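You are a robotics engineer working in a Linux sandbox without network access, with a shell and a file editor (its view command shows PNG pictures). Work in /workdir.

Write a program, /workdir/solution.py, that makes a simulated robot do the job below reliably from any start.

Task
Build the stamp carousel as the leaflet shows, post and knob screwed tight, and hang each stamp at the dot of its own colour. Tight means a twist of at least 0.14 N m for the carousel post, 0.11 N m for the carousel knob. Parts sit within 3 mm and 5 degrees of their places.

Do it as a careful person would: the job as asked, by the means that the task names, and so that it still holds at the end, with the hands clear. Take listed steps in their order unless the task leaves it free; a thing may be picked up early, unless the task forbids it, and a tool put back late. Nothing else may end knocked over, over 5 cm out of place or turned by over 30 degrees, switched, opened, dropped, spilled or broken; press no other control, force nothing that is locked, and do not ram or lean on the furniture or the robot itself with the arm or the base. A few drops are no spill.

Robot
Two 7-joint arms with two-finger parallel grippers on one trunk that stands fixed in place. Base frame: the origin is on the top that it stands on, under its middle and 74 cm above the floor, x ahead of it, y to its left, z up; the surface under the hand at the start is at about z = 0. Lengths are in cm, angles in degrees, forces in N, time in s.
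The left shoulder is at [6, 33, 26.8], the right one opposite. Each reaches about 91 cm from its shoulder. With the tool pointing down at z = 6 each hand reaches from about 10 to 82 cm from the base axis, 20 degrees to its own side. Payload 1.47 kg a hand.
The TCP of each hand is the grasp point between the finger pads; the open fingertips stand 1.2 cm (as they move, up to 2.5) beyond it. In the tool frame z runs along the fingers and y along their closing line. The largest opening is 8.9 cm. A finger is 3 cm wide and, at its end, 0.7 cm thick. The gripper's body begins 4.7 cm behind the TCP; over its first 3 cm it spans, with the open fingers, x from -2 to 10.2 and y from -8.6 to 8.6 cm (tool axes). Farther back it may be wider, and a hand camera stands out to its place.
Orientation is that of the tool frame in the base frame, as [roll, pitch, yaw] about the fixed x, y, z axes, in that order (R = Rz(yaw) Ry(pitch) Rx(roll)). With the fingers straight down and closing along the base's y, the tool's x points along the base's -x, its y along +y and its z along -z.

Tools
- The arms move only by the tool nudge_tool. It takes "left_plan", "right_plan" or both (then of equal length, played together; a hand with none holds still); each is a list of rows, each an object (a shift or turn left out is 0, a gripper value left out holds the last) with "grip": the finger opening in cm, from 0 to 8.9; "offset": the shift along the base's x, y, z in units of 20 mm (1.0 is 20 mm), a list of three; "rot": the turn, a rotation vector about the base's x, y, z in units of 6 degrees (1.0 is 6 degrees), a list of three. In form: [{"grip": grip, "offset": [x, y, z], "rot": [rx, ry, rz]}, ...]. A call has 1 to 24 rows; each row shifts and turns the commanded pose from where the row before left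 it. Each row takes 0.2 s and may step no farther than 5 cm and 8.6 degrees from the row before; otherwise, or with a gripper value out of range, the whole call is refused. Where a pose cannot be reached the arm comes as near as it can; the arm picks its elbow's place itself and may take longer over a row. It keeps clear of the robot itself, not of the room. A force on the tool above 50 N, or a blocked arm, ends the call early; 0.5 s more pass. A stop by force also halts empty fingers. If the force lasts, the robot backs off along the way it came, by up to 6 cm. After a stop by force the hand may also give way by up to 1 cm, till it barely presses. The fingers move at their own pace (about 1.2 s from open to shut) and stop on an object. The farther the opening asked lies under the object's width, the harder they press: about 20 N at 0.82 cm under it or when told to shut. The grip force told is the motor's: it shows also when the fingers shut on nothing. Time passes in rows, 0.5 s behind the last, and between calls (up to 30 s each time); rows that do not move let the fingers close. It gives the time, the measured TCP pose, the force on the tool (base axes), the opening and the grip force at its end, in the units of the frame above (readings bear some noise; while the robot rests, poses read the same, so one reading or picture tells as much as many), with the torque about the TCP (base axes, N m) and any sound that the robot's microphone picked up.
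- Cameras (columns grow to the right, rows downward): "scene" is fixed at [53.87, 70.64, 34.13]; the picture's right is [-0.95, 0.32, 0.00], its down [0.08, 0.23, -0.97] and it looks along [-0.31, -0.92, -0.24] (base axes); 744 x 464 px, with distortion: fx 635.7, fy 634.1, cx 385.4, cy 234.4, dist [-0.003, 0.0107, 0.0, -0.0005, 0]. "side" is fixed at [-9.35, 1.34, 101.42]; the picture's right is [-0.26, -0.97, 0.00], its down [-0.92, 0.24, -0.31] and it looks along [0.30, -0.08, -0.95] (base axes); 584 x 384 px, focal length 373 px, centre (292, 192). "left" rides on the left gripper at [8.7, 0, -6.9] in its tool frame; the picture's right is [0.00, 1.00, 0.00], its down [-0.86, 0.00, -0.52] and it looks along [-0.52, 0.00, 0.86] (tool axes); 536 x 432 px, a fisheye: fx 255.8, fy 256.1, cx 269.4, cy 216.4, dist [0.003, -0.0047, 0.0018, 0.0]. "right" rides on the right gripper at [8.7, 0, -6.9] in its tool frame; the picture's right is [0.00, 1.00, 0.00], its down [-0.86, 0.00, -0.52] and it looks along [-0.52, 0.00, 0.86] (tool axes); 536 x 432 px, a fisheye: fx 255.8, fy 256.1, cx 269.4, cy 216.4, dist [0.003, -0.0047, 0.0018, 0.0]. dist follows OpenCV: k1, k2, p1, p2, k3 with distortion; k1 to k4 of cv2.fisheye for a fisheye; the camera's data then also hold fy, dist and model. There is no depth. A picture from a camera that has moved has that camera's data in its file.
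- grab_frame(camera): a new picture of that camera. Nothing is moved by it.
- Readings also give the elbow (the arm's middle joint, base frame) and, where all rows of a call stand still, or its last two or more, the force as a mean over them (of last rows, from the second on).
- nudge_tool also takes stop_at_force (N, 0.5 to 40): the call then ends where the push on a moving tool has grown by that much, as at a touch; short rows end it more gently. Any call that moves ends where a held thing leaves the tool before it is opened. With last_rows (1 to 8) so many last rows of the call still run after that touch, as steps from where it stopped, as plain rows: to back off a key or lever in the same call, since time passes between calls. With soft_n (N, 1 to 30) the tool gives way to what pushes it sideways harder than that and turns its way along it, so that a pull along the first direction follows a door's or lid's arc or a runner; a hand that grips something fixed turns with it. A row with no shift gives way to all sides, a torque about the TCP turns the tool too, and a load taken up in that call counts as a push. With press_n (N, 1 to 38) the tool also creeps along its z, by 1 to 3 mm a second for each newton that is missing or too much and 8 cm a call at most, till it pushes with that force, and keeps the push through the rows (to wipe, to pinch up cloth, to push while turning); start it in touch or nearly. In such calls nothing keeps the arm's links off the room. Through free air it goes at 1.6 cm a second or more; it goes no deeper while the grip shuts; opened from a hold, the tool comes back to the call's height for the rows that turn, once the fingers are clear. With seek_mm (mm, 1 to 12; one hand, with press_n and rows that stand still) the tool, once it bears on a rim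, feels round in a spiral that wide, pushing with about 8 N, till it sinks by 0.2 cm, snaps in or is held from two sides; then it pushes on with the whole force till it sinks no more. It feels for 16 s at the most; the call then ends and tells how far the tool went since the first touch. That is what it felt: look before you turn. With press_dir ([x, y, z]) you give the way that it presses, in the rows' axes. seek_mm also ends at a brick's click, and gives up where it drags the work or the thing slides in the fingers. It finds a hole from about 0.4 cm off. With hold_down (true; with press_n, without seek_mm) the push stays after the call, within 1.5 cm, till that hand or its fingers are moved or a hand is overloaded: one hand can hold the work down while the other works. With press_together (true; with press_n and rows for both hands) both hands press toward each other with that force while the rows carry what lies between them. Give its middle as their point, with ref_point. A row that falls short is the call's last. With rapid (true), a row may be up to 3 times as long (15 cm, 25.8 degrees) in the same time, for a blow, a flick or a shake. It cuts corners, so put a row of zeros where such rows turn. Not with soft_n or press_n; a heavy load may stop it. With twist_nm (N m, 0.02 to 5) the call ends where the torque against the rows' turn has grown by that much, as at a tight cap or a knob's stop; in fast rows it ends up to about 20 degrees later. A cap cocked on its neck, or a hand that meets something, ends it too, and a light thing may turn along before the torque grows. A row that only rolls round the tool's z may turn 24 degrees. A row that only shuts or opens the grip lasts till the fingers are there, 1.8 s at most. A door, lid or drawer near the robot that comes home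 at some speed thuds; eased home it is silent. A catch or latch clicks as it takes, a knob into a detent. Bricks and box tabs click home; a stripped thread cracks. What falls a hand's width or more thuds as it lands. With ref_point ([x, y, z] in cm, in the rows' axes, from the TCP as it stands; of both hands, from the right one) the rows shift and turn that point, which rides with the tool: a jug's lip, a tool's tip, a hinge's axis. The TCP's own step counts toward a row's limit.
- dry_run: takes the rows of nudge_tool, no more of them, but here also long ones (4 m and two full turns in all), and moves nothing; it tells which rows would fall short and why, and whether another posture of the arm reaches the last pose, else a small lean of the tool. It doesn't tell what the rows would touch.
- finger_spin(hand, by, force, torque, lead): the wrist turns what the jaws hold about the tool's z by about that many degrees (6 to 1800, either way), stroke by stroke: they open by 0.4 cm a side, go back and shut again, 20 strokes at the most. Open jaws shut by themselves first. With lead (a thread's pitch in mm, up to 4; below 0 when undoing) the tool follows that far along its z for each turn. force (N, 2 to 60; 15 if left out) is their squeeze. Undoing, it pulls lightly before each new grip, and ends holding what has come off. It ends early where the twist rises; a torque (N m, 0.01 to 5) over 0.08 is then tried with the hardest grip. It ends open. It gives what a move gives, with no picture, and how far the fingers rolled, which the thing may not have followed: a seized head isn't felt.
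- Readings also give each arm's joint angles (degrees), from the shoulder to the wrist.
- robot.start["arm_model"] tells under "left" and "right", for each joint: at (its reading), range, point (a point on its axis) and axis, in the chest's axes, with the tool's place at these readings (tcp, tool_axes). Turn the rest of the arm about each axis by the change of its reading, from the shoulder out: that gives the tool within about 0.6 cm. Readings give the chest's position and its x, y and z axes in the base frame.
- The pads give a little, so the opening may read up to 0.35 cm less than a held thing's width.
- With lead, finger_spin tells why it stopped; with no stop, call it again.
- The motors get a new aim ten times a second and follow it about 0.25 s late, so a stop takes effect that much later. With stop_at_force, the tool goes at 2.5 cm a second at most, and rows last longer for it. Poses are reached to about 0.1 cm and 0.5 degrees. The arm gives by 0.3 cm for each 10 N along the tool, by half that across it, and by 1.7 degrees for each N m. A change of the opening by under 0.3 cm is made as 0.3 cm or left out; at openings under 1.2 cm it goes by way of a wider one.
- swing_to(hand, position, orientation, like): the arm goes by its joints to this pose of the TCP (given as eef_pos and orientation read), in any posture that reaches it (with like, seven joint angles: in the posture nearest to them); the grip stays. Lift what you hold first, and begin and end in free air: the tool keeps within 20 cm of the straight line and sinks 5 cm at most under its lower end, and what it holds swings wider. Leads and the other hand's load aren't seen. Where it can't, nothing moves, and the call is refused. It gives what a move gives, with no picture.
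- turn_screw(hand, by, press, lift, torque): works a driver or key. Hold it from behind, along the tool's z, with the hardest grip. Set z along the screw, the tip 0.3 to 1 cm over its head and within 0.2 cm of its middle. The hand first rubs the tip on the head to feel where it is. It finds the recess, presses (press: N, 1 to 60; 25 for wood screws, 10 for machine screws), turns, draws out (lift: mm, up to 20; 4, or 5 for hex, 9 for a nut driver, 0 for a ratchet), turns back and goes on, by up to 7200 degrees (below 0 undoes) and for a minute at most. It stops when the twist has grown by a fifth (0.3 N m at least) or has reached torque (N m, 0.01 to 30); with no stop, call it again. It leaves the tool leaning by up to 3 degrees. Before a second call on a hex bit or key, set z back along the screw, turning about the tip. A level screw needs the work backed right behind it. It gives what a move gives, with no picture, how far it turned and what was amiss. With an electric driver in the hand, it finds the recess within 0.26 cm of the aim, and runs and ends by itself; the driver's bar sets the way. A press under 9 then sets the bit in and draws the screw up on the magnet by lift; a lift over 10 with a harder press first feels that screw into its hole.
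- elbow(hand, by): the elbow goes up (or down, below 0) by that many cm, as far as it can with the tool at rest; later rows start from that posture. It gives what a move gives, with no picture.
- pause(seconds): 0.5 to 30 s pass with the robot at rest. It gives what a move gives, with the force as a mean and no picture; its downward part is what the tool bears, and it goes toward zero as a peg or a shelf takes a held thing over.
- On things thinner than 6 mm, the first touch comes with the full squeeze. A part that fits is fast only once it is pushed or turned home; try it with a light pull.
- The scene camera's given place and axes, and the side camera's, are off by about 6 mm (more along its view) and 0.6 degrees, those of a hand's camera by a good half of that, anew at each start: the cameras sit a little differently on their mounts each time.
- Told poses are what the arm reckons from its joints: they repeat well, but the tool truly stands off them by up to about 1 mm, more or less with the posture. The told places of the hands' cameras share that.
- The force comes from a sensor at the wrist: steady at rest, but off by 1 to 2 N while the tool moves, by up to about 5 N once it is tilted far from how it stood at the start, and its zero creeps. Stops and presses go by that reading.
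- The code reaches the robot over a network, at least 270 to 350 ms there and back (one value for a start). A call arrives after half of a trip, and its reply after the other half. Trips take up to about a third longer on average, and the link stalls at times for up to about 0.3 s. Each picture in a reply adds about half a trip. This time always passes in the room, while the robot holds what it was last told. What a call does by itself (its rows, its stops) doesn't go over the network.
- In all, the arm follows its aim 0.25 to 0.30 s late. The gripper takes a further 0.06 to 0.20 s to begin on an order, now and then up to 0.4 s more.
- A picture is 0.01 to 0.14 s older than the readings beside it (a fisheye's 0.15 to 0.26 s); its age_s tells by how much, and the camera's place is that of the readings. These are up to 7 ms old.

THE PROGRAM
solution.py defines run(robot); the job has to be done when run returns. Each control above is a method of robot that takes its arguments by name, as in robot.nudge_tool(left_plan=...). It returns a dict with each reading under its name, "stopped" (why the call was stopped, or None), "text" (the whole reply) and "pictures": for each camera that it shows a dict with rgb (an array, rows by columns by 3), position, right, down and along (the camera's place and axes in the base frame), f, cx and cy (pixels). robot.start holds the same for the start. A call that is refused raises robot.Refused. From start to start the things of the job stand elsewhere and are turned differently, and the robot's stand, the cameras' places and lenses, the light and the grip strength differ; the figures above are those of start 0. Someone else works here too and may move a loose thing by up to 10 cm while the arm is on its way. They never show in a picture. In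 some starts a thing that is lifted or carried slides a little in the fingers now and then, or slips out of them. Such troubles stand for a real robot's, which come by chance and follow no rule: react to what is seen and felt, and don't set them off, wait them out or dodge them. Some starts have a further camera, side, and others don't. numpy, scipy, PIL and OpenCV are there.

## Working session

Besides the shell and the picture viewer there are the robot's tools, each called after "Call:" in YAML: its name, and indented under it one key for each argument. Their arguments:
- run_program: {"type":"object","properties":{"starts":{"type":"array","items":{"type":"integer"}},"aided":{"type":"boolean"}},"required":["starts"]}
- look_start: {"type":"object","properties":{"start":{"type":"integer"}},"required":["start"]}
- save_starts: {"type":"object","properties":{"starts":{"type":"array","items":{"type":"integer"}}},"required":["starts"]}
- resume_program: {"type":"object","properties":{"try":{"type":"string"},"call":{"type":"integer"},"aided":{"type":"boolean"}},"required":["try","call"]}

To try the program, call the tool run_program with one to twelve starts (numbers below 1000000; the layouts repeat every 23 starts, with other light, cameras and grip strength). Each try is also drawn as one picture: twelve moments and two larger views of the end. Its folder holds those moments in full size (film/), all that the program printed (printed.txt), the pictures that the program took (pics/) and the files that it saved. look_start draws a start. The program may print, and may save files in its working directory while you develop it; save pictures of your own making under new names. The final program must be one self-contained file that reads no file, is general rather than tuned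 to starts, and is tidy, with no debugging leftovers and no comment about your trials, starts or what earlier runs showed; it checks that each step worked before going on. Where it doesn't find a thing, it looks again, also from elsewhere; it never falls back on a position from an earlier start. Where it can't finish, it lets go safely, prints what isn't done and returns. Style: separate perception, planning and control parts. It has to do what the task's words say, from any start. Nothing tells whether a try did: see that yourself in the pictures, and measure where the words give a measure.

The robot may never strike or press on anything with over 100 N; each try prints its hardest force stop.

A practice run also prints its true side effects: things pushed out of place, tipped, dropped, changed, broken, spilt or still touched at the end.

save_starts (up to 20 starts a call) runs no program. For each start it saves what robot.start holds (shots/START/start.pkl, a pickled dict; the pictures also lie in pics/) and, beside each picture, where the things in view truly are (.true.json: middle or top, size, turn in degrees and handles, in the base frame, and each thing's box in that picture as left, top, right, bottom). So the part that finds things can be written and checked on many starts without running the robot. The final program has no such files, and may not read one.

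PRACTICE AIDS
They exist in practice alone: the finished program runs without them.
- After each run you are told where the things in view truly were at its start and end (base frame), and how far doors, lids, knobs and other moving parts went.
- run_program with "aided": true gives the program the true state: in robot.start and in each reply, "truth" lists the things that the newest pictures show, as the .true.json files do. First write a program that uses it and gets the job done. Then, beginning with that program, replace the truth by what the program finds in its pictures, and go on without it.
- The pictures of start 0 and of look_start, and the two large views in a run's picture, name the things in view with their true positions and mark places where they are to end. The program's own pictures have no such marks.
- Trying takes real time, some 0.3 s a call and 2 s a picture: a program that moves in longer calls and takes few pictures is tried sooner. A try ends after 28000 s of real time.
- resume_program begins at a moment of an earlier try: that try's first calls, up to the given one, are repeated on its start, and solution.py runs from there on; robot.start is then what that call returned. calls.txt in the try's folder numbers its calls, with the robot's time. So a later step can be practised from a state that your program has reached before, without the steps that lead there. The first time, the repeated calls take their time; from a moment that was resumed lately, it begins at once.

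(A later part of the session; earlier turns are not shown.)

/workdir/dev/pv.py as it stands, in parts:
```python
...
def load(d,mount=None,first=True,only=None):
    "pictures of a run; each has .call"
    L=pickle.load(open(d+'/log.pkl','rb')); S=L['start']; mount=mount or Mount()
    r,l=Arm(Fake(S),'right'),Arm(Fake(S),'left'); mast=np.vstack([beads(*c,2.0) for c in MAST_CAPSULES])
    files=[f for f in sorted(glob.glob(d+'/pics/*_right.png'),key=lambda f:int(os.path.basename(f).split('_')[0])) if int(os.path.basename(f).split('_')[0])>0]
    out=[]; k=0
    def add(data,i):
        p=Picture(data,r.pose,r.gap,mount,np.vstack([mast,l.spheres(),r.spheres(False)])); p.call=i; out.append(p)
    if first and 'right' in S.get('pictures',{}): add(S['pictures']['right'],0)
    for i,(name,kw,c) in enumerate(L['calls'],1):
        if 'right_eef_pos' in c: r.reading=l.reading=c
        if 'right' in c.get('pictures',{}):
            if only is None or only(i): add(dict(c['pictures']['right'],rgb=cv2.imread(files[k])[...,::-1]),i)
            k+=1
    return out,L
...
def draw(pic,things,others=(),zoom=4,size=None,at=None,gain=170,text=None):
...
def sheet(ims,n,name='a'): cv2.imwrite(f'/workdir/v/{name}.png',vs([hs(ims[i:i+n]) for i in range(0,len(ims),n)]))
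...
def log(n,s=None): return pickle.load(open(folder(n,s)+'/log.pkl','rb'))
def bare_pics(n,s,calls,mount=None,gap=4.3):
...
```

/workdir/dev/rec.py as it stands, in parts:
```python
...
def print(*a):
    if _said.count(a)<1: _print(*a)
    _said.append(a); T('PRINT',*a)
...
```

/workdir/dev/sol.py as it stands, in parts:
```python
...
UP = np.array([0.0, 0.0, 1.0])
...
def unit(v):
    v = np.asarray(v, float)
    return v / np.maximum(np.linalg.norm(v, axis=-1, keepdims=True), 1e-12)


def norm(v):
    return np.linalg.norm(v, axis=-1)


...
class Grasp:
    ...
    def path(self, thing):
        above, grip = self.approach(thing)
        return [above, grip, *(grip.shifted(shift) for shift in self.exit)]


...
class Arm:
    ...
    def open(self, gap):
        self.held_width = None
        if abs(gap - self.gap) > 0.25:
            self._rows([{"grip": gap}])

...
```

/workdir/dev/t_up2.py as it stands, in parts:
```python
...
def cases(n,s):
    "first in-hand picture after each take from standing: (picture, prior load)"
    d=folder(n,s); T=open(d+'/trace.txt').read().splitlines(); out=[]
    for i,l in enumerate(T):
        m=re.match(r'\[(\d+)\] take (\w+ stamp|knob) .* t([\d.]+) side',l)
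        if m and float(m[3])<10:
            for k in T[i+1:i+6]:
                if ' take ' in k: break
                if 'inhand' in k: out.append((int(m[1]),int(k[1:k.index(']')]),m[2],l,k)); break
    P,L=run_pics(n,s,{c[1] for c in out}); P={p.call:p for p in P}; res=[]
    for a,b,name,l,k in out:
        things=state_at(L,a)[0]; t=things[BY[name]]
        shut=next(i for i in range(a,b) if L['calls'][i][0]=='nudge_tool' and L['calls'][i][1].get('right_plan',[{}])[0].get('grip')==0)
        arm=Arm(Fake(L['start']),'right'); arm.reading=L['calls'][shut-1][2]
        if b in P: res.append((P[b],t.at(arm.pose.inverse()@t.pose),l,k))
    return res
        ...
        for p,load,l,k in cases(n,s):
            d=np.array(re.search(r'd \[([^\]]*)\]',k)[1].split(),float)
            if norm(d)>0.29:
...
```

```bash
cd /workdir && ls runs/050_start118/pics runs/050_start118; cat runs/050_start118/printed.txt; tail -12 runs/050_start118/solution.py; ls runs | grep -E "^04[56]"; cat runs/044_start89/printed.txt | cut -c1-200
```

```text
runs/050_start118:
calls.txt
film
film.png
pics
printed.txt
solution.py

runs/050_start118/pics:
320_scene.json
320_scene.png
321_right.json
321_right.png
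322_side.json
322_side.png
{'stopped': "stopped in row 5 (right hand): the force on the tool changed by as much as was asked; the commanded pose now lies on the row's line, as far along as the tool got", 'clock': 671.0, 'left_eef_pos': [12.03, 68.0, 38.04], 'left_joint angles': [-17.6, -35.9, -42.3, 113.1, -23.4, 94.6, 124.1], 'right_eef_pos': [27.46, -23.48, 10.83], 'right_orientation': [180.0, 0.6, 4.0], 'right_contact_force': [-0.4, 0.5, 0.1], 'right_moment': [-0.02, -0.08, -0.01], 'right_finger_gap': 2.27, 'right_finger_force': 27.3, 'right_joint angles': [20.9, -39.4, 3.5, 171.4, 3.3, 48.5, 17.4], 'right_elbow': [-7.69, -37.9, 52.8], 'stopped in row 5 (right hand)': "the force on the tool changed by as much as was asked; the commanded pose now lies on the row's line, as far along as the tool got"}
def run(robot):
    s=robot.start
    print({k:v for k,v in s.items() if k.startswith(('right_','stopped','heard','clock','left_joint','left_eef'))})
    for cam in ('scene','right'):
        r=robot.grab_frame(camera=cam)
    try: robot.grab_frame(camera='side')
    except robot.Refused: pass
045_start89
046_start89
Trying to hang the purple stamp: the part slipped out of the fingers.
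Trying to hang the purple stamp: the arm has no free way there.
Trying to hang the purple stamp: the arm has no free way there.
Trying to hang the purple stamp: the purple stamp hangs off its place.
Trying to hang the green stamp: the green stamp hangs off its place.
Trying to screw the knob tight: the carousel is no longer in its place.
Trying to screw the knob tight: the knob does not take the twist.
Trying to hang the blue stamp: the arm has no free way there.
Trying to hang the white stamp: the white stamp can't be moved to a free spot.
Trying to hang the black stamp: the arm has no free way there.
Trying to hang the black stamp: the arm has no free way there.
Trying to hang the black stamp: the arm has no free way there.
Trying to hang the black stamp: the arm has no free way there.
Trying to hang the black stamp: the arm has no free way there.
Trying to hang the black stamp: the arm has no free way there.
Trying to hang the black stamp: the arm has no free way there.
Trying to hang the black stamp: the arm has no free way there.
Trying to hang the red stamp: the arm has no free way there.
Trying to hang the green stamp: the green stamp can't be moved to a free spot.
Trying to hang the yellow stamp: the arm has no free way there.
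Trying to hang the white stamp: the white stamp can't be moved to a free spot.
Trying to hang the black stamp: the arm has no free way there.
Trying to hang the black stamp: the arm has no free way there.
Trying to hang the black stamp: the arm has no free way there.
Trying to hang the black stamp: the arm has no free way there.
Trying to hang the black stamp: the arm has no free way there.
Trying to hang the black stamp: the arm has no free way there.
Trying to hang the black stamp: the arm has no free way there.
Trying to hang the black stamp: the arm has no free way there.
Trying to hang the green stamp: the green stamp can't be moved to a free spot.
Trying to hang the white stamp: the white stamp can't be moved to a free spot.
Trying to hang the black stamp: the arm has no free way there.
Trying to hang the black stamp: the arm has no free way there.
Trying to hang the black stamp: the arm has no free way there.
Trying to hang the black stamp: the arm has no free way there.
Trying to hang the black stamp: the arm has no free way there.
Trying to hang the black stamp: the arm has no free way there.
Trying to hang the black stamp: the arm has no free way there.
Trying to hang the black stamp: the arm has no free way there.
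Trying to hang the green stamp: the green stamp can't be moved to a free spot.
Stopping: not all stamps would go to their places.
Not done: white stamp not in place, green stamp not in place, black stamp not in place.
```

```bash
cd /workdir/dev && cat > t_j.py <<'E'
from pv import *
P=bare_pics(48,118,{260,261,259,258,272,279})
ims=[draw(p,[],zoom=1.2,text=p.call) for p in P]
im=cv2.imread('../runs/050_start118/pics/321_right.png'); im=cv2.resize(im,ims[0].shape[1::-1]); cv2.putText(im,'275',(4,16),0,.55,(0,255,255),2)
ims.insert(len(ims)-1,im)
sheet(ims,2)
E
python3 t_j.py
```

```text
(no output)
```

View /workdir/v/a.png

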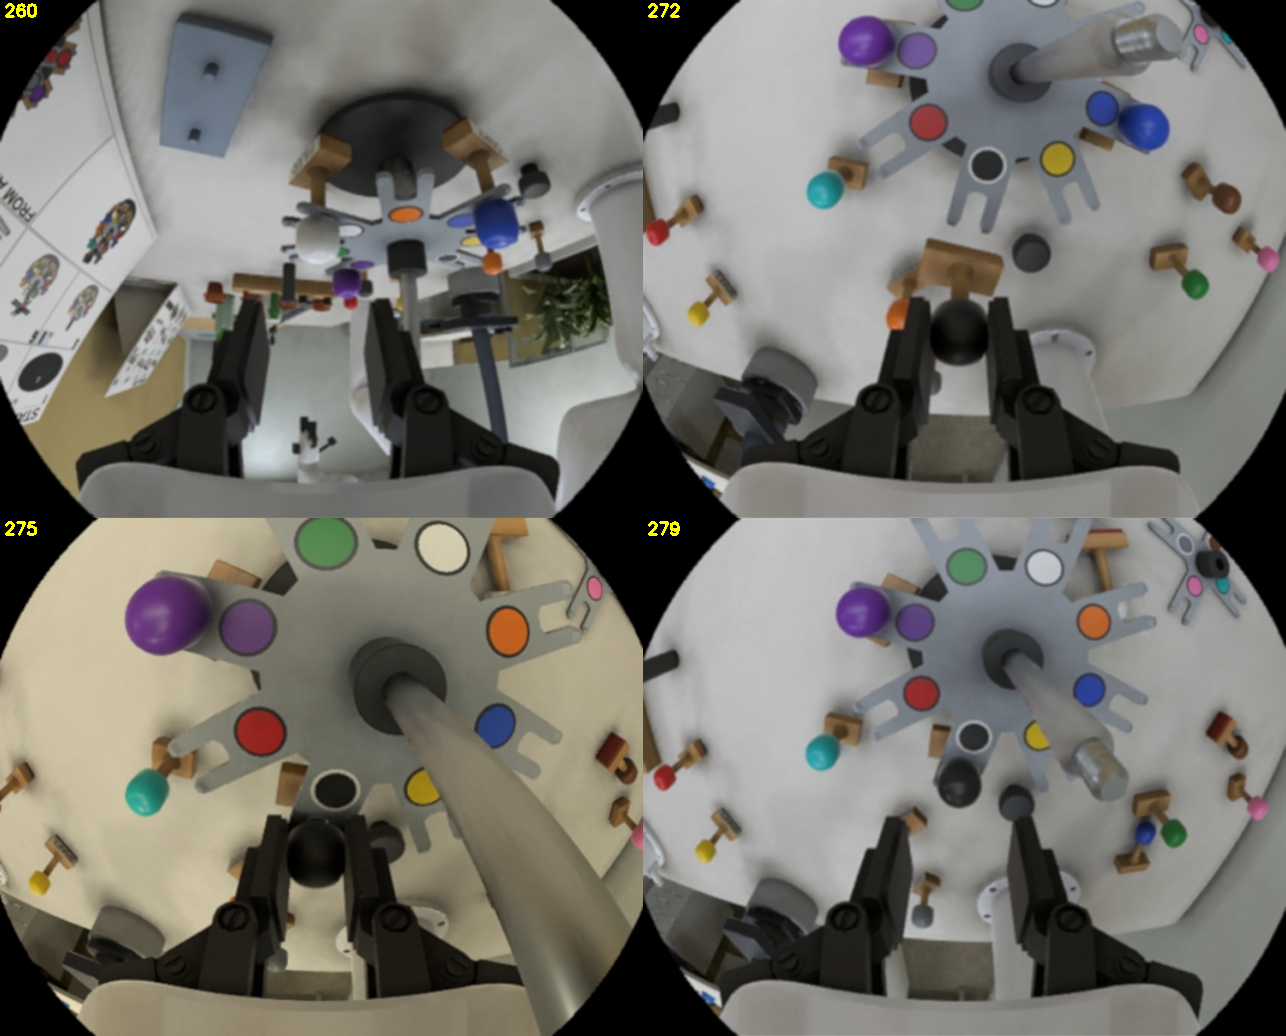

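```bash
cd /workdir && cat > solution.py <<'E'
import numpy as np
def run(robot):
    s=robot.start
    def show(s): print({k[6:]:v for k,v in s.items() if k in('right_eef_pos','right_orientation','right_contact_force','right_moment')},s.get('stopped'),s.get('heard'))
    show(s)
    robot.grab_frame(camera='right'); robot.grab_frame(camera='scene')
    d=np.array([27.46,-23.48,s['right_eef_pos'][2]])-s['right_eef_pos']
    for k in range(4):
        show(robot.nudge_tool(right_plan=[{'offset':(d/16).tolist()}]*2+[{}]*3))
        robot.grab_frame(camera='right')
    robot.grab_frame(camera='scene')
    for k in range(5):
        show(robot.nudge_tool(right_plan=[{'offset':[0,0,-.1]}]+[{}]*3))
    robot.grab_frame(camera='right');robot.grab_frame(camera='scene')
E
```

```text
(no output)
```

Call:
resume_program:
  try: "048_start118"
  call: 273

```text
start 118: the program ran to its end; ended at 687 s after 18 calls; force stops 0; side effects: stamp black is still touched; picture: runs/053_start118/film.png
truly, at the start (base frame, cm): carousel foot middle [33.7, -24.8, 1.4], turned -95.0 degrees; spacer tube middle [45.3, -28.1, 4.3], turned -122.0 degrees; large fork disc middle [43.4, -5.6, 1.1], turned -91.0 degrees; black knob stamp middle [26.1, -4.4, 3.4], turned -16.0 degrees; yellow knob stamp middle [14.4, 3.9, 3.4], turned 28.0 degrees; blue knob stamp middle [28.8, -35.9, 3.4], turned -87.0 degrees; orange knob stamp middle [17.3, -18.9, 3.4], turned 129.0 degrees; white knob stamp middle [4.8, -45.2, 3.4], turned -10.0 degrees; green knob stamp middle [21.2, -42.9, 3.4], turned -76.0 degrees; purple knob stamp middle [21.1, -35.4, 3.4], turned 32.0 degrees; red knob stamp middle [23.7, 5.3, 3.4], turned 114.0 degrees; small fork disc middle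 [44.3, -42.2, 1.1], turned -111.0 degrees; pink knob stamp middle [24.1, -54.0, 3.1], turned 72.0 degrees; teal knob stamp middle [26.7, -14.1, 3.1], turned -103.0 degrees; brown knob stamp middle [29.0, -43.3, 3.1], turned 55.0 degrees; grey knob stamp middle [8.6, -20.7, 3.1], turned 148.0 degrees
truly, at the end (base frame, cm): carousel foot middle [33.7, -24.8, 1.4], turned -97.0 degrees; spacer tube middle [34.1, 5.7, 3.1], turned -128.0 degrees; large fork disc middle [33.7, -24.8, 8.7], turned -101.0 degrees; black knob stamp middle [27.4, -23.5, 6.7], turned -101.0 degrees; yellow knob stamp middle [14.4, 3.9, 3.4], turned 28.0 degrees; blue knob stamp middle [32.5, -31.2, 6.7], turned -12.0 degrees; orange knob stamp middle [17.3, -18.9, 3.4], turned 129.0 degrees; white knob stamp middle [40.2, -26.1, 6.8], turned 80.0 degrees; green knob stamp middle [21.2, -42.9, 3.4], turned -76.0 degrees; purple knob stamp middle [35.1, -18.3, 6.7], turned 169.0 degrees; red knob stamp middle [23.7, 5.3, 3.4], turned 114.0 degrees; small fork disc middle [44.3, -42.2, 1.1], turned -111.0 degrees; pink knob stamp middle [24.1, -54.0, 3.1], turned 72.0 degrees; teal knob stamp middle [26.7, -14.1, 3.1], turned -103.0 degrees; brown knob stamp middle [29.0, -43.3, 3.1], turned 55.0 degrees; grey knob stamp middle [8.6, -20.7, 3.1], turned 148.0 degrees
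{'eef_pos': [24.21, -22.87, 11.86], 'orientation': [180.0, 0.6, 4.0], 'contact_force': [-0.3, 0.3, 0.2], 'moment': [-0.02, -0.04, -0.01]} None None
{'eef_pos': [25.01, -23.0, 11.82], 'orientation': [180.0, 0.6, 4.0], 'contact_force': [-0.3, 0.5, -0.1], 'moment': [-0.04, -0.06, -0.01]} None None
{'eef_pos': [25.82, -23.2, 11.79], 'orientation': [180.0, 0.6, 4.0], 'contact_force': [-0.4, 0.4, 0.1], 'moment': [-0.03, -0.07, -0.02]} None None
{'eef_pos': [26.68, -23.36, 11.8], 'orientation': [180.0, 0.6, 4.0], 'contact_force': [-0.3, 0.4, -0.2], 'moment': [-0.02, -0.05, -0.01]} None None
{'eef_pos': [27.47, -23.49, 11.79], 'orientation': [180.0, 0.7, 4.0], 'contact_force': [-1.7, 0.6, -0.3], 'moment': [-0.03, -0.03, -0.02]} None None
{'eef_pos': [27.49, -23.49, 11.63], 'orientation': [-179.9, 0.8, 4.0], 'contact_force': [-3.5, 1.3, 0.8], 'moment': [-0.02, 0.06, -0.01]} None None
{'eef_pos': [27.46, -23.47, 11.4], 'orientation': [-180.0, 0.6, 4.0], 'contact_force': [-1.0, 0.8, 0.1], 'moment': [-0.02, -0.03, -0.01]} None None
{'eef_pos': [27.45, -23.48, 11.28], 'orientation': [-180.0, 0.6, 4.0], 'contact_force': [-0.4, 0.5, -0.1], 'moment': [-0.02, -0.02, -0.01]} None None
{'eef_pos': [27.46, -23.48, 11.07], 'orientation': [-180.0, 0.6, 4.0], 'contact_force': [-0.5, 0.5, 0.0], 'moment': [-0.04, -0.05, -0.02]} None None
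{'eef_pos': [27.46, -23.5, 10.84], 'orientation': [180.0, 0.8, 4.0], 'contact_force': [-3.6, 1.1, 0.7], 'moment': [-0.02, 0.02, -0.01]} None None
```

```bash
cd /workdir && cat > solution.py <<'E'
import numpy as np
def run(robot):
    s=robot.start; out=np.array(s['right_eef_pos']); out[2]=11.82
    def show(t,s): print(t,*[s['right_'+k] for k in('eef_pos','contact_force')],(s.get('stopped') or '')[:16],s.get('heard') or '',end=' | ')
    def go(p,n,**k):
        nonlocal s
        s=robot.nudge_tool(right_plan=[{'offset':((p-np.array(s['right_eef_pos']))/n/2).tolist()}]*n,**k)
    u=np.array([.98,-.2,0]); U=np.array([0,0,1.])
    for more in (0,0,0.03,0.03,0.06,0.06,0.1,0.1):
        p=np.array([27.47,-23.49,11.82])+more*u
        go(p,9,stop_at_force=3.5); show(more,s)
        go(p-U,5,stop_at_force=3.5); show('',s); print()
        im=robot.grab_frame(camera='right')['pictures']['right']['rgb'].astype(int)
        blue=((im[...,2]-im[...,0]>60)&(im[...,2]-im[...,1]>40))[120:260,380:500].sum(); print('blue',blue)
        go(p,5); go(out,5)
E
cd dev && cat > t_f.py <<'E'
from pv import *
R=[]
for d in sorted(glob.glob('/workdir/runs/04[237]*')+glob.glob('/workdir/runs/052*')):
    if not os.path.exists(d+'/log.pkl'): continue
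    L=pickle.load(open(d+'/log.pkl','rb')); C=L['calls']
    for l in open(d+'/trace.txt'):
        if ' release ' in l and 'stamp' in l:
            i=int(l[1:l.index(']')]); j=max(k for k in range(i) if C[k][0]=='grab_frame')
            seq=[c for n,k,c in C[j+1:i] if n=='nudge_tool']
            if len(seq)<3 or seq[-1]['right_eef_pos'][2]<8.5: continue
            P=np.array([c['right_eef_pos'] for c in seq]); F=np.array([c['right_contact_force'] for c in seq]); u=(P[0]-P[1])*(1,1,0)
            if norm(u)<2.5: continue
            u=unit(u); R.append([P[-1,2]>15,(F[1]-F[0])@u,(F[-1]-F[0])@u,(F[-1]-F[0])@np.cross(UP,u),(F[-1]-F[0])[2],any(c['stopped'] for c in seq)])
R=np.array(R)
for small in (0,1):
    m=R[R[:,0]==small]; print('small',small,len(m),'stopped',m[:,5].sum())
    for k,n in enumerate(('radial after slide','radial at end','tangential at end','vertical at end'),1): print(n,np.percentile(m[:,k],(0,5,25,50,75,90,95,99,100)))
E
python3 t_f.py
```

```text
small 0 256 stopped 5.0
radial after slide [-0.63 -0.31 -0.06  0.1   0.29  0.47  0.75  1.4   3.06]
radial at end [-0.83 -0.43 -0.14  0.03  0.2   0.35  0.52  1.84  2.65]
tangential at end [-0.74 -0.35 -0.12  0.    0.14  0.28  0.37  0.54  0.63]
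vertical at end [-0.6 -0.2  0.   0.4  0.7  1.   1.3  1.6  1.9]
small 1 79 stopped 1.0
radial after slide [-0.43 -0.21  0.    0.09  0.21  0.39  0.48  0.95  1.16]
radial at end [-0.69 -0.45 -0.15  0.01  0.13  0.23  0.41  0.74  0.84]
tangential at end [-0.48 -0.4  -0.14 -0.03  0.1   0.2   0.22  0.32  0.34]
vertical at end [-0.5  -0.2   0.2   0.4   0.75  1.32  1.52  1.83  2.3 ]
```

Call:
resume_program:
  try: "048_start118"
  call: 273

```text
start 118: the program ran to its end; ended at 738 s after 40 calls; force stops 0; side effects: stamp black is still touched; picture: runs/054_start118/film.png
truly, at the start (base frame, cm): carousel foot middle [33.7, -24.8, 1.4], turned -95.0 degrees; spacer tube middle [45.3, -28.1, 4.3], turned -122.0 degrees; large fork disc middle [43.4, -5.6, 1.1], turned -91.0 degrees; black knob stamp middle [26.1, -4.4, 3.4], turned -16.0 degrees; yellow knob stamp middle [14.4, 3.9, 3.4], turned 28.0 degrees; blue knob stamp middle [28.8, -35.9, 3.4], turned -87.0 degrees; orange knob stamp middle [17.3, -18.9, 3.4], turned 129.0 degrees; white knob stamp middle [4.8, -45.2, 3.4], turned -10.0 degrees; green knob stamp middle [21.2, -42.9, 3.4], turned -76.0 degrees; purple knob stamp middle [21.1, -35.4, 3.4], turned 32.0 degrees; red knob stamp middle [23.7, 5.3, 3.4], turned 114.0 degrees; small fork disc middle [44.3, -42.2, 1.1], turned -111.0 degrees; pink knob stamp middle [24.1, -54.0, 3.1], turned 72.0 degrees; teal knob stamp middle [26.7, -14.1, 3.1], turned -103.0 degrees; brown knob stamp middle [29.0, -43.3, 3.1], turned 55.0 degrees; grey knob stamp middle [8.6, -20.7, 3.1], turned 148.0 degrees
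truly, at the end (base frame, cm): carousel foot middle [33.8, -24.9, 1.4], turned -98.0 degrees; spacer tube middle [34.1, 5.7, 3.1], turned -128.0 degrees; large fork disc middle [33.8, -24.9, 8.7], turned -102.0 degrees; black knob stamp middle [23.9, -22.9, 7.6], turned -100.0 degrees; yellow knob stamp middle [14.4, 3.9, 3.4], turned 28.0 degrees; blue knob stamp middle [23.8, -34.9, 1.1], turned -179.0 degrees; orange knob stamp middle [17.3, -18.9, 3.4], turned 129.0 degrees; white knob stamp middle [49.0, -30.8, 1.9], turned 93.0 degrees; green knob stamp middle [21.2, -42.9, 3.4], turned -76.0 degrees; purple knob stamp middle [35.2, -18.6, 6.7], turned 174.0 degrees; red knob stamp middle [23.7, 5.3, 3.4], turned 114.0 degrees; small fork disc middle [44.3, -42.2, 1.1], turned -111.0 degrees; pink knob stamp middle [24.1, -54.0, 3.1], turned 72.0 degrees; teal knob stamp middle [26.7, -14.1, 3.1], turned -103.0 degrees; brown knob stamp middle [29.0, -43.3, 3.1], turned 55.0 degrees; grey knob stamp middle [8.6, -20.7, 3.1], turned 148.0 degrees
0 [27.44, -23.5, 11.84] [-1.5, 0.9, -0.3]   |  [27.47, -23.49, 10.89] [-1.2, 0.8, 0.2] stopped in row 5  | 
blue 2030
0 [27.46, -23.52, 11.74] [-1.5, 0.8, 0.0]   |  [27.46, -23.51, 10.93] [-0.8, 0.6, 0.3]   | 
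blue 1816
0.03 [27.53, -23.47, 11.81] [-3.2, 1.0, 0.4]   |  [27.52, -23.46, 10.87] [-3.5, 1.6, 1.0]   | 
blue 2242
0.03 [27.53, -23.52, 11.89] [-0.5, 0.6, 0.0]   |  [27.51, -23.49, 10.86] [-1.5, 0.6, 0.5]   | 
blue 1743
0.06 [27.56, -23.52, 11.87] [-0.4, 0.5, 0.0]   |  [27.51, -23.51, 10.82] [-1.3, 0.7, 0.6]   | 
blue 1923
0.06 [27.57, -23.5, 11.82] [-0.8, 0.4, 0.0]   |  [27.51, -23.46, 10.85] [-1.7, 0.9, 0.7]   | 
blue 1924
0.1 [27.5, -23.57, 11.82] [-0.3, 0.5, 0.0]   |  [27.52, -23.45, 10.84] [-1.3, 0.7, 0.5] stopped in row 5  | 
blue 1917
0.1 [27.54, -23.55, 11.89] [-0.3, 0.5, -0.1]   |  [27.67, -23.48, 10.85] [-0.1, 0.6, 0.4]   | 
blue 806
```

```bash
cd /workdir && cat > dev/probe_j.py <<'E'
import numpy as np
def run(robot):
    s=robot.start; aim=np.array(s['right_eef_pos']); f0=np.array(s['right_contact_force'])
    u=np.array([.98,-.2,0]); U=np.array([0,0,1.])
    def go(p,n,**k):
        nonlocal s,aim
        s=robot.nudge_tool(right_plan=[{'offset':((p-aim)/n/2).tolist()}]*n,**k); aim=np.array(s['right_eef_pos']) if s['stopped'] else p
        f=np.array(s['right_contact_force'])-f0
        return '%.1f/%.1f%s'%(-f@u,f[2],'*' if s['stopped'] else ''),-f@u
    def blue():
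        im=robot.grab_frame(camera='right')['pictures']['right']['rgb'].astype(int)
        return ((im[...,2]-im[...,0]>60)&(im[...,2]-im[...,1]>40))[120:260,380:500].sum()
    p=np.array([27.47,-23.49,11.82])
    go(p-.3*u,8,stop_at_force=3.5); b0=None
    for k in range(30):
        if MODE=='level':
            a=go(p-.25*u-U,5,stop_at_force=3.5); b=go(p-U,3,stop_at_force=3.5); go(p-.25*u-U,2)
            if b[1]<1.5: p=p+.03*u
            print(a[0],b[0],end=' | ')
            if k%5==4: n=blue(); print('blue',n)
            go(p-.25*u,3)
        else:
            a=go(p,1,stop_at_force=3.5); b=go(p-U,5,stop_at_force=3.5); go(p-.25*u-U,2)
            if b[1]<1.0 and '*' not in b[0]: p=p+.03*u
            print(a[0],b[0],end=' | ')
            if k%3==2: n=blue(); print('blue',n)
            go(p-.25*u,3)
        if k>3 and n<1200: break
E
(echo "MODE='level'"; cat dev/probe_j.py) > solution.py
```

```text
(no output)
```

Call:
resume_program:
  try: "048_start118"
  call: 273

```text
start 118: the program ran to its end; ended at 860 s after 127 calls; force stops 0; side effects: stamp black is still touched; picture: runs/055_start118/film.png
truly, at the start (base frame, cm): carousel foot middle [33.7, -24.8, 1.4], turned -95.0 degrees; spacer tube middle [45.3, -28.1, 4.3], turned -122.0 degrees; large fork disc middle [43.4, -5.6, 1.1], turned -91.0 degrees; black knob stamp middle [26.1, -4.4, 3.4], turned -16.0 degrees; yellow knob stamp middle [14.4, 3.9, 3.4], turned 28.0 degrees; blue knob stamp middle [28.8, -35.9, 3.4], turned -87.0 degrees; orange knob stamp middle [17.3, -18.9, 3.4], turned 129.0 degrees; white knob stamp middle [4.8, -45.2, 3.4], turned -10.0 degrees; green knob stamp middle [21.2, -42.9, 3.4], turned -76.0 degrees; purple knob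 stamp middle [21.1, -35.4, 3.4], turned 32.0 degrees; red knob stamp middle [23.7, 5.3, 3.4], turned 114.0 degrees; small fork disc middle [44.3, -42.2, 1.1], turned -111.0 degrees; pink knob stamp middle [24.1, -54.0, 3.1], turned 72.0 degrees; teal knob stamp middle [26.7, -14.1, 3.1], turned -103.0 degrees; brown knob stamp middle [29.0, -43.3, 3.1], turned 55.0 degrees; grey knob stamp middle [8.6, -20.7, 3.1], turned 148.0 degrees
truly, at the end (base frame, cm): carousel foot middle [33.8, -24.8, 1.4], turned -97.0 degrees; spacer tube middle [34.1, 5.7, 3.1], turned -128.0 degrees; large fork disc middle [33.8, -24.8, 8.7], turned -101.0 degrees; black knob stamp middle [27.5, -23.5, 7.7], turned -99.0 degrees; yellow knob stamp middle [14.4, 3.9, 3.4], turned 28.0 degrees; blue knob stamp middle [32.6, -31.5, 6.7], turned 11.0 degrees; orange knob stamp middle [17.3, -18.9, 3.4], turned 129.0 degrees; white knob stamp middle [51.7, -35.2, 1.1], turned -174.0 degrees; green knob stamp middle [21.2, -42.9, 3.4], turned -76.0 degrees; purple knob stamp middle [35.2, -18.4, 6.7], turned 179.0 degrees; red knob stamp middle [23.7, 5.3, 3.4], turned 114.0 degrees; small fork disc middle [44.3, -42.2, 1.1], turned -111.0 degrees; pink knob stamp middle [24.1, -54.0, 3.1], turned 72.0 degrees; teal knob stamp middle [26.7, -14.1, 3.1], turned -103.0 degrees; brown knob stamp middle [29.0, -43.3, 3.1], turned 55.0 degrees; grey knob stamp middle [8.6, -20.7, 3.1], turned 148.0 degrees
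-0.1/-0.2 1.7/0.1 | -0.1/-0.1 0.7/-0.1 | -0.1/-0.3 1.8/0.3 | -0.2/0.6 1.5/0.5 | -0.1/0.0 1.4/0.2 | blue 1932
-0.1/0.6 2.1/0.3 | -0.2/0.5 2.9/0.5 | -0.5/0.7 2.7/0.7 | -0.1/0.6 2.2/0.5 | -0.5/0.6 2.6/0.5 | blue 2211
-0.1/0.3 2.6/0.3 | -0.0/0.4 1.1/0.5* | 0.1/-0.3 3.2/0.7 | -0.0/0.1 3.3/0.7 | -0.3/0.6 2.4/0.3 | blue 2071
0.1/0.4 2.6/0.6 | -0.3/0.4 1.0/0.8* | -0.2/-0.1 1.1/0.8* | -0.0/-0.3 0.8/0.4* | -0.1/-0.2 0.9/0.0* | blue 2010
0.4/-0.2 0.7/0.5* | -0.1/-0.2 0.2/-0.2* | 0.4/0.2 0.2/-0.1* | 0.4/-0.1 0.7/0.3* | 0.3/0.1 0.7/0.2* | blue 1920
0.7/0.1* 0.8/0.3* | 0.7/-0.1* 0.7/-0.2* | 0.7/0.0* 0.7/0.1* | 0.7/0.0* 0.4/0.1* | 0.9/0.2* 0.6/-0.1* | blue 1913
```

```bash
cd /workdir && ls start0/pics shots | head -40; python3 - <<'E'
import json,glob
f=glob.glob('/workdir/shots/*/pics/*right.true.json')[0]; J=json.load(open(f)); print(str(J)[:900])
E
ls runs/048_start113/film | head -40; ls *.md dev/*.md dev/*.txt 2>/dev/null; ls v | head -50
```

```text
shots:
0
1
10
11
12
13
14
15
16
17
18
19
2
20
21
22
3
4
5
6
7
8
9

start0/pics:
000_left.json
000_left.png
000_right.json
000_right.png
000_scene.json
000_scene.png
000_side.json
000_side.png
{'time_s': 0.0, 'things': [{'name': 'carousel foot', 'centre': [33.7, -24.8, 1.4], 'size': [12.0, 12.0, 2.8], 'yaw': -95.0, 'tilt': 0, 'foot_top_z': [0.0, 2.8], 'box': [384, 64, 458, 147]}, {'name': 'spacer tube', 'centre': [45.3, -28.1, 4.3], 'size': [2.1, 2.1, 6.2], 'yaw': -122.0, 'tilt': 0, 'foot_top_z': [1.2, 7.4], 'box': [392, 165, 420, 192]}, {'name': 'large fork disc', 'centre': [43.4, -5.6, 1.1], 'size': [16.2, 16.2, 2.2], 'yaw': -91.0, 'tilt': 0, 'foot_top_z': [0.0, 2.2], 'box': [448, 122, 509, 205]}, {'name': 'black knob stamp', 'centre': [26.1, -4.4, 3.4], 'size': [4.0, 2.3, 6.7], 'yaw': -16.0, 'tilt': 0, 'foot_top_z': [0.0, 6.7], 'box':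 [491, 75, 532, 115]}, {'name': 'yellow knob stamp', 'centre': [14.4, 3.9, 3.4], 'size': [4.0, 2.3, 6.7], 'yaw': 28.0, 'tilt': 0, 'foot_top_z': [0.0, 6.7], 'box': [521, 44, 532, 62]}, {'name': 'blue knob stamp', 'centre': [28.8, -35.9, 3.4], 's
00_0s.png
01_43s.png
02_107s.png
03_158s.png
04_252s.png
05_354s.png
06_495s.png
07_679s.png
08_935s.png
09_1100s.png
10_1285s.png
11_1448s.png
dev/truths.txt
a.png
b.png
c0.png
c7.png
leaf.png
m0.png
s0_left.png
s0_right.png
s0_scene.png
s0_side.png
side_0.png
side_1.png
side_2.png
side_3.png
```

```bash
cd /workdir/dev && cat > t_r.py <<'E'
from pv import *
import re
R=[]
for d in sorted(glob.glob('/workdir/runs/04[237]*')+glob.glob('/workdir/runs/052*')):
    if not os.path.exists(d+'/log.pkl'): continue
    L=pickle.load(open(d+'/log.pkl','rb')); C=L['calls']; lines=open(d+'/trace.txt').readlines()
    for a,l in enumerate(lines):
        if ' release ' in l and 'stamp' in l:
            name=' '.join(l.split()[2:4]); i=int(l[1:l.index(']')]); j=max(k for k in range(i) if C[k][0]=='grab_frame')
            seq=[c for n,k,c in C[j+1:i] if n=='nudge_tool']
            if len(seq)<3 or seq[-1]['right_eef_pos'][2]<8.5: continue
            P=np.array([c['right_eef_pos'] for c in seq]); F=np.array([c['right_contact_force'] for c in seq]); u=(P[0]-P[1])*(1,1,0)
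            if norm(u)<2.5: continue
            u=unit(u); later=[]
            for m in lines[a+1:]:
                if 'take '+name in m: break
                if 'mounted '+name+' True' in m: later.append([float(v) for v in re.findall(r'\[([^\]]*)\]',m)[1].split()])
            rot=Rotation.from_euler('xyz',seq[-1]['right_orientation'],degrees=True).as_matrix()
            if later: R.append([P[-1,2]>15,(F[-1]-F[0])@u,*later[0][:2],*(later[1][:2] if len(later)>1 else (np.nan,np.nan)),abs(rot[:,1]@u),int(d.split('start')[-1]),np.degrees(np.arcsin(rot[2,0])),rot[:,0]@u])
R=np.array(R); np.set_printoptions(precision=3)
for small in (0,1):
    m=R[R[:,0]==small]; print('small',small,len(m))
    for k,n in enumerate(('first radial','first tang','insp radial','insp tang'),2): print(n,np.nanpercentile(m[:,k],(0,1,5,25,50,75,95,99,100)))
np.set_printoptions(precision=2); print(R[R[:,1]>.65])
E
python3 t_r.py
```

```text
small 0 256
first radial [-0.11  -0.09  -0.07  -0.03   0.02   0.08   0.173  0.251  0.52 ]
first tang [-0.21  -0.123 -0.09  -0.03   0.01   0.04   0.08   0.104  0.12 ]
insp radial [-0.12  -0.1   -0.09  -0.043  0.01   0.07   0.182  0.278  0.39 ]
insp tang [-0.12  -0.11  -0.092 -0.033 -0.     0.03   0.09   0.11   0.13 ]
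small 1 79
first radial [-0.21  -0.163 -0.101 -0.02   0.02   0.07   0.142  0.193  0.24 ]
first tang [-0.14  -0.14  -0.101 -0.055 -0.01   0.03   0.07   0.188  0.43 ]
insp radial [-0.11  -0.102 -0.1   -0.06  -0.01   0.025  0.161  0.281  0.32 ]
insp tang [-0.12  -0.104 -0.091 -0.06  -0.01   0.02   0.102  0.12   0.12 ]
[[  0.     1.7   -0.01  -0.08  -0.07  -0.08   0.    63.     0.6    1.  ]
 [  0.     0.78  -0.07   0.03  -0.1    0.06   0.26  71.    -0.5   -0.97]
 [  0.     1.04  -0.04  -0.03  -0.09  -0.02   0.97  72.   -20.6    0.22]
 [  1.     0.84  -0.03  -0.1   -0.1   -0.08   0.01  78.     0.    -1.  ]
 [  0.     2.02  -0.03  -0.09  -0.04  -0.06   0.22  79.     0.1    0.98]
 [  1.     0.71  -0.03   0.07  -0.02   0.03   0.   103.   -20.1   -0.94]
 [  0.     2.65  -0.03   0.05  -0.06   0.07   0.26  93.    -1.1   -0.97]
 [  0.     2.57   0.16  -0.21   0.08   0.01   0.54 116.   -56.6    0.46]]
```

```bash
cd /workdir; head -c 600 dev/truths.txt; wc dev/truths.txt
```

```text
== 0 16
    carousel foot [36.2, -13.7, 1.4] [12.0, 12.0, 2.8] -167.0 0 [0.0, 2.8] 
    spacer tube [50.0, -21.6, 3.1] [2.1, 2.1, 6.2] 51.0 0 [0.0, 6.2] 
    large fork disc [42.9, 8.7, 1.1] [16.2, 16.2, 2.2] -83.0 0 [0.0, 2.2] 
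    black knob stamp [30.0, 7.7, 3.4] [4.0, 2.3, 6.7] 59.0 0 [0.0, 6.7] 
    yellow knob stamp [15.8, 18.9, 3.4] [4.0, 2.3, 6.7] -64.0 0 [0.0, 6.7] 
    blue knob stamp [35.1, -25.2, 3.4] [4.0, 2.3, 6.7] -2.0 0 [0.0, 6.7] 
    orange knob stamp [21.8, 1.6, 3.4] [4.0, 2.3, 6.7] -119.0 0 [0.0, 6.7] 
    white knob stamp [20.0, -36.1, 3.4] [4.0, 2.3, 6.7] -61.0 0 [0.0, 6.  391  4807 27772 dev/truths.txt
```

View /workdir/start0/pics/000_right.png

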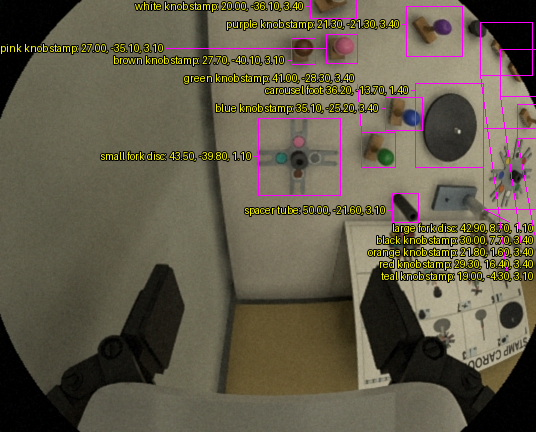

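View /workdir/v/leaf.png

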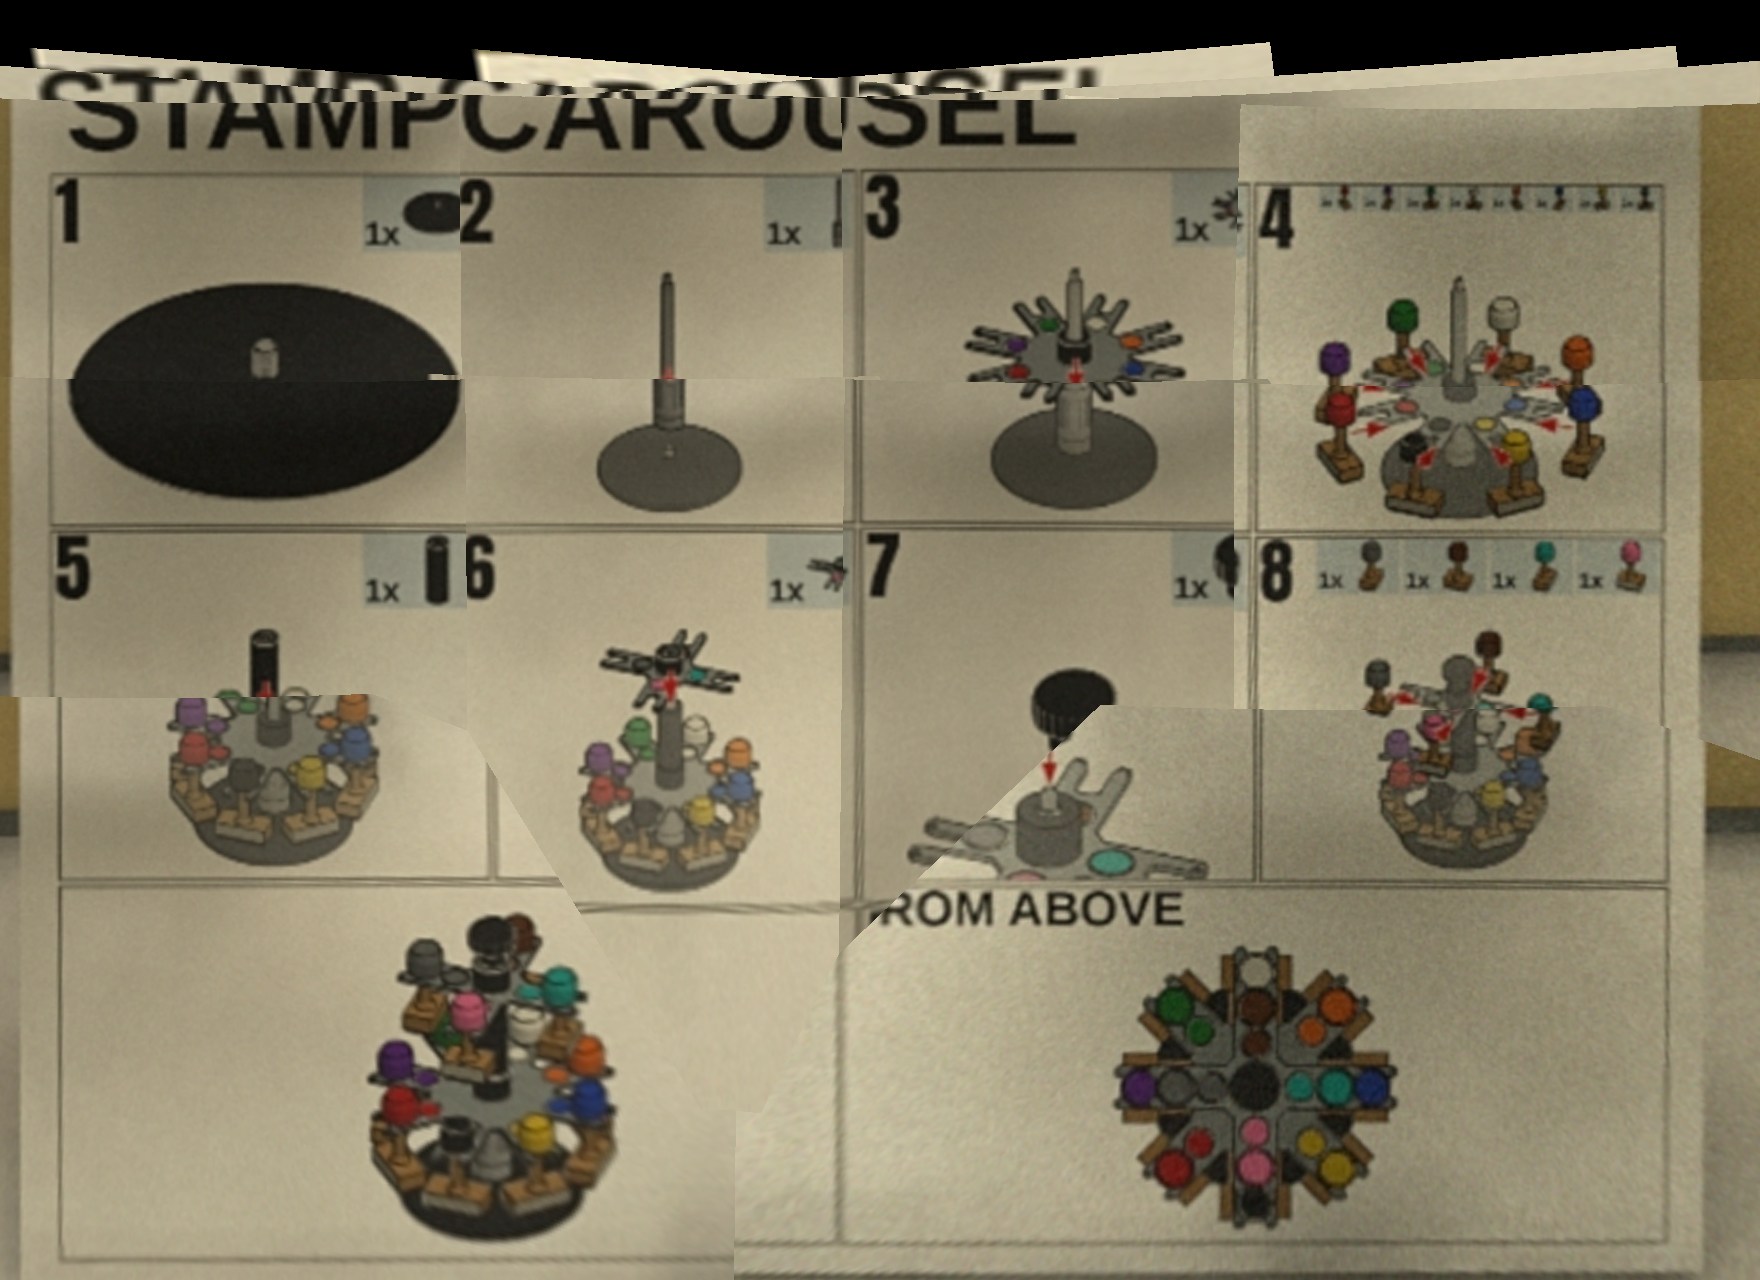

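```bash
cd /workdir; python3 - <<'E'
import cv2,numpy as np
im=cv2.imread('v/leaf.png')[926:1246,1095:1415]
big=cv2.resize(np.clip(im*1.7,0,255).astype(np.uint8),None,fx=4,fy=4,interpolation=cv2.INTER_CUBIC)
cv2.imwrite('v/a.png',big)
E
```

```text
(no output)
```

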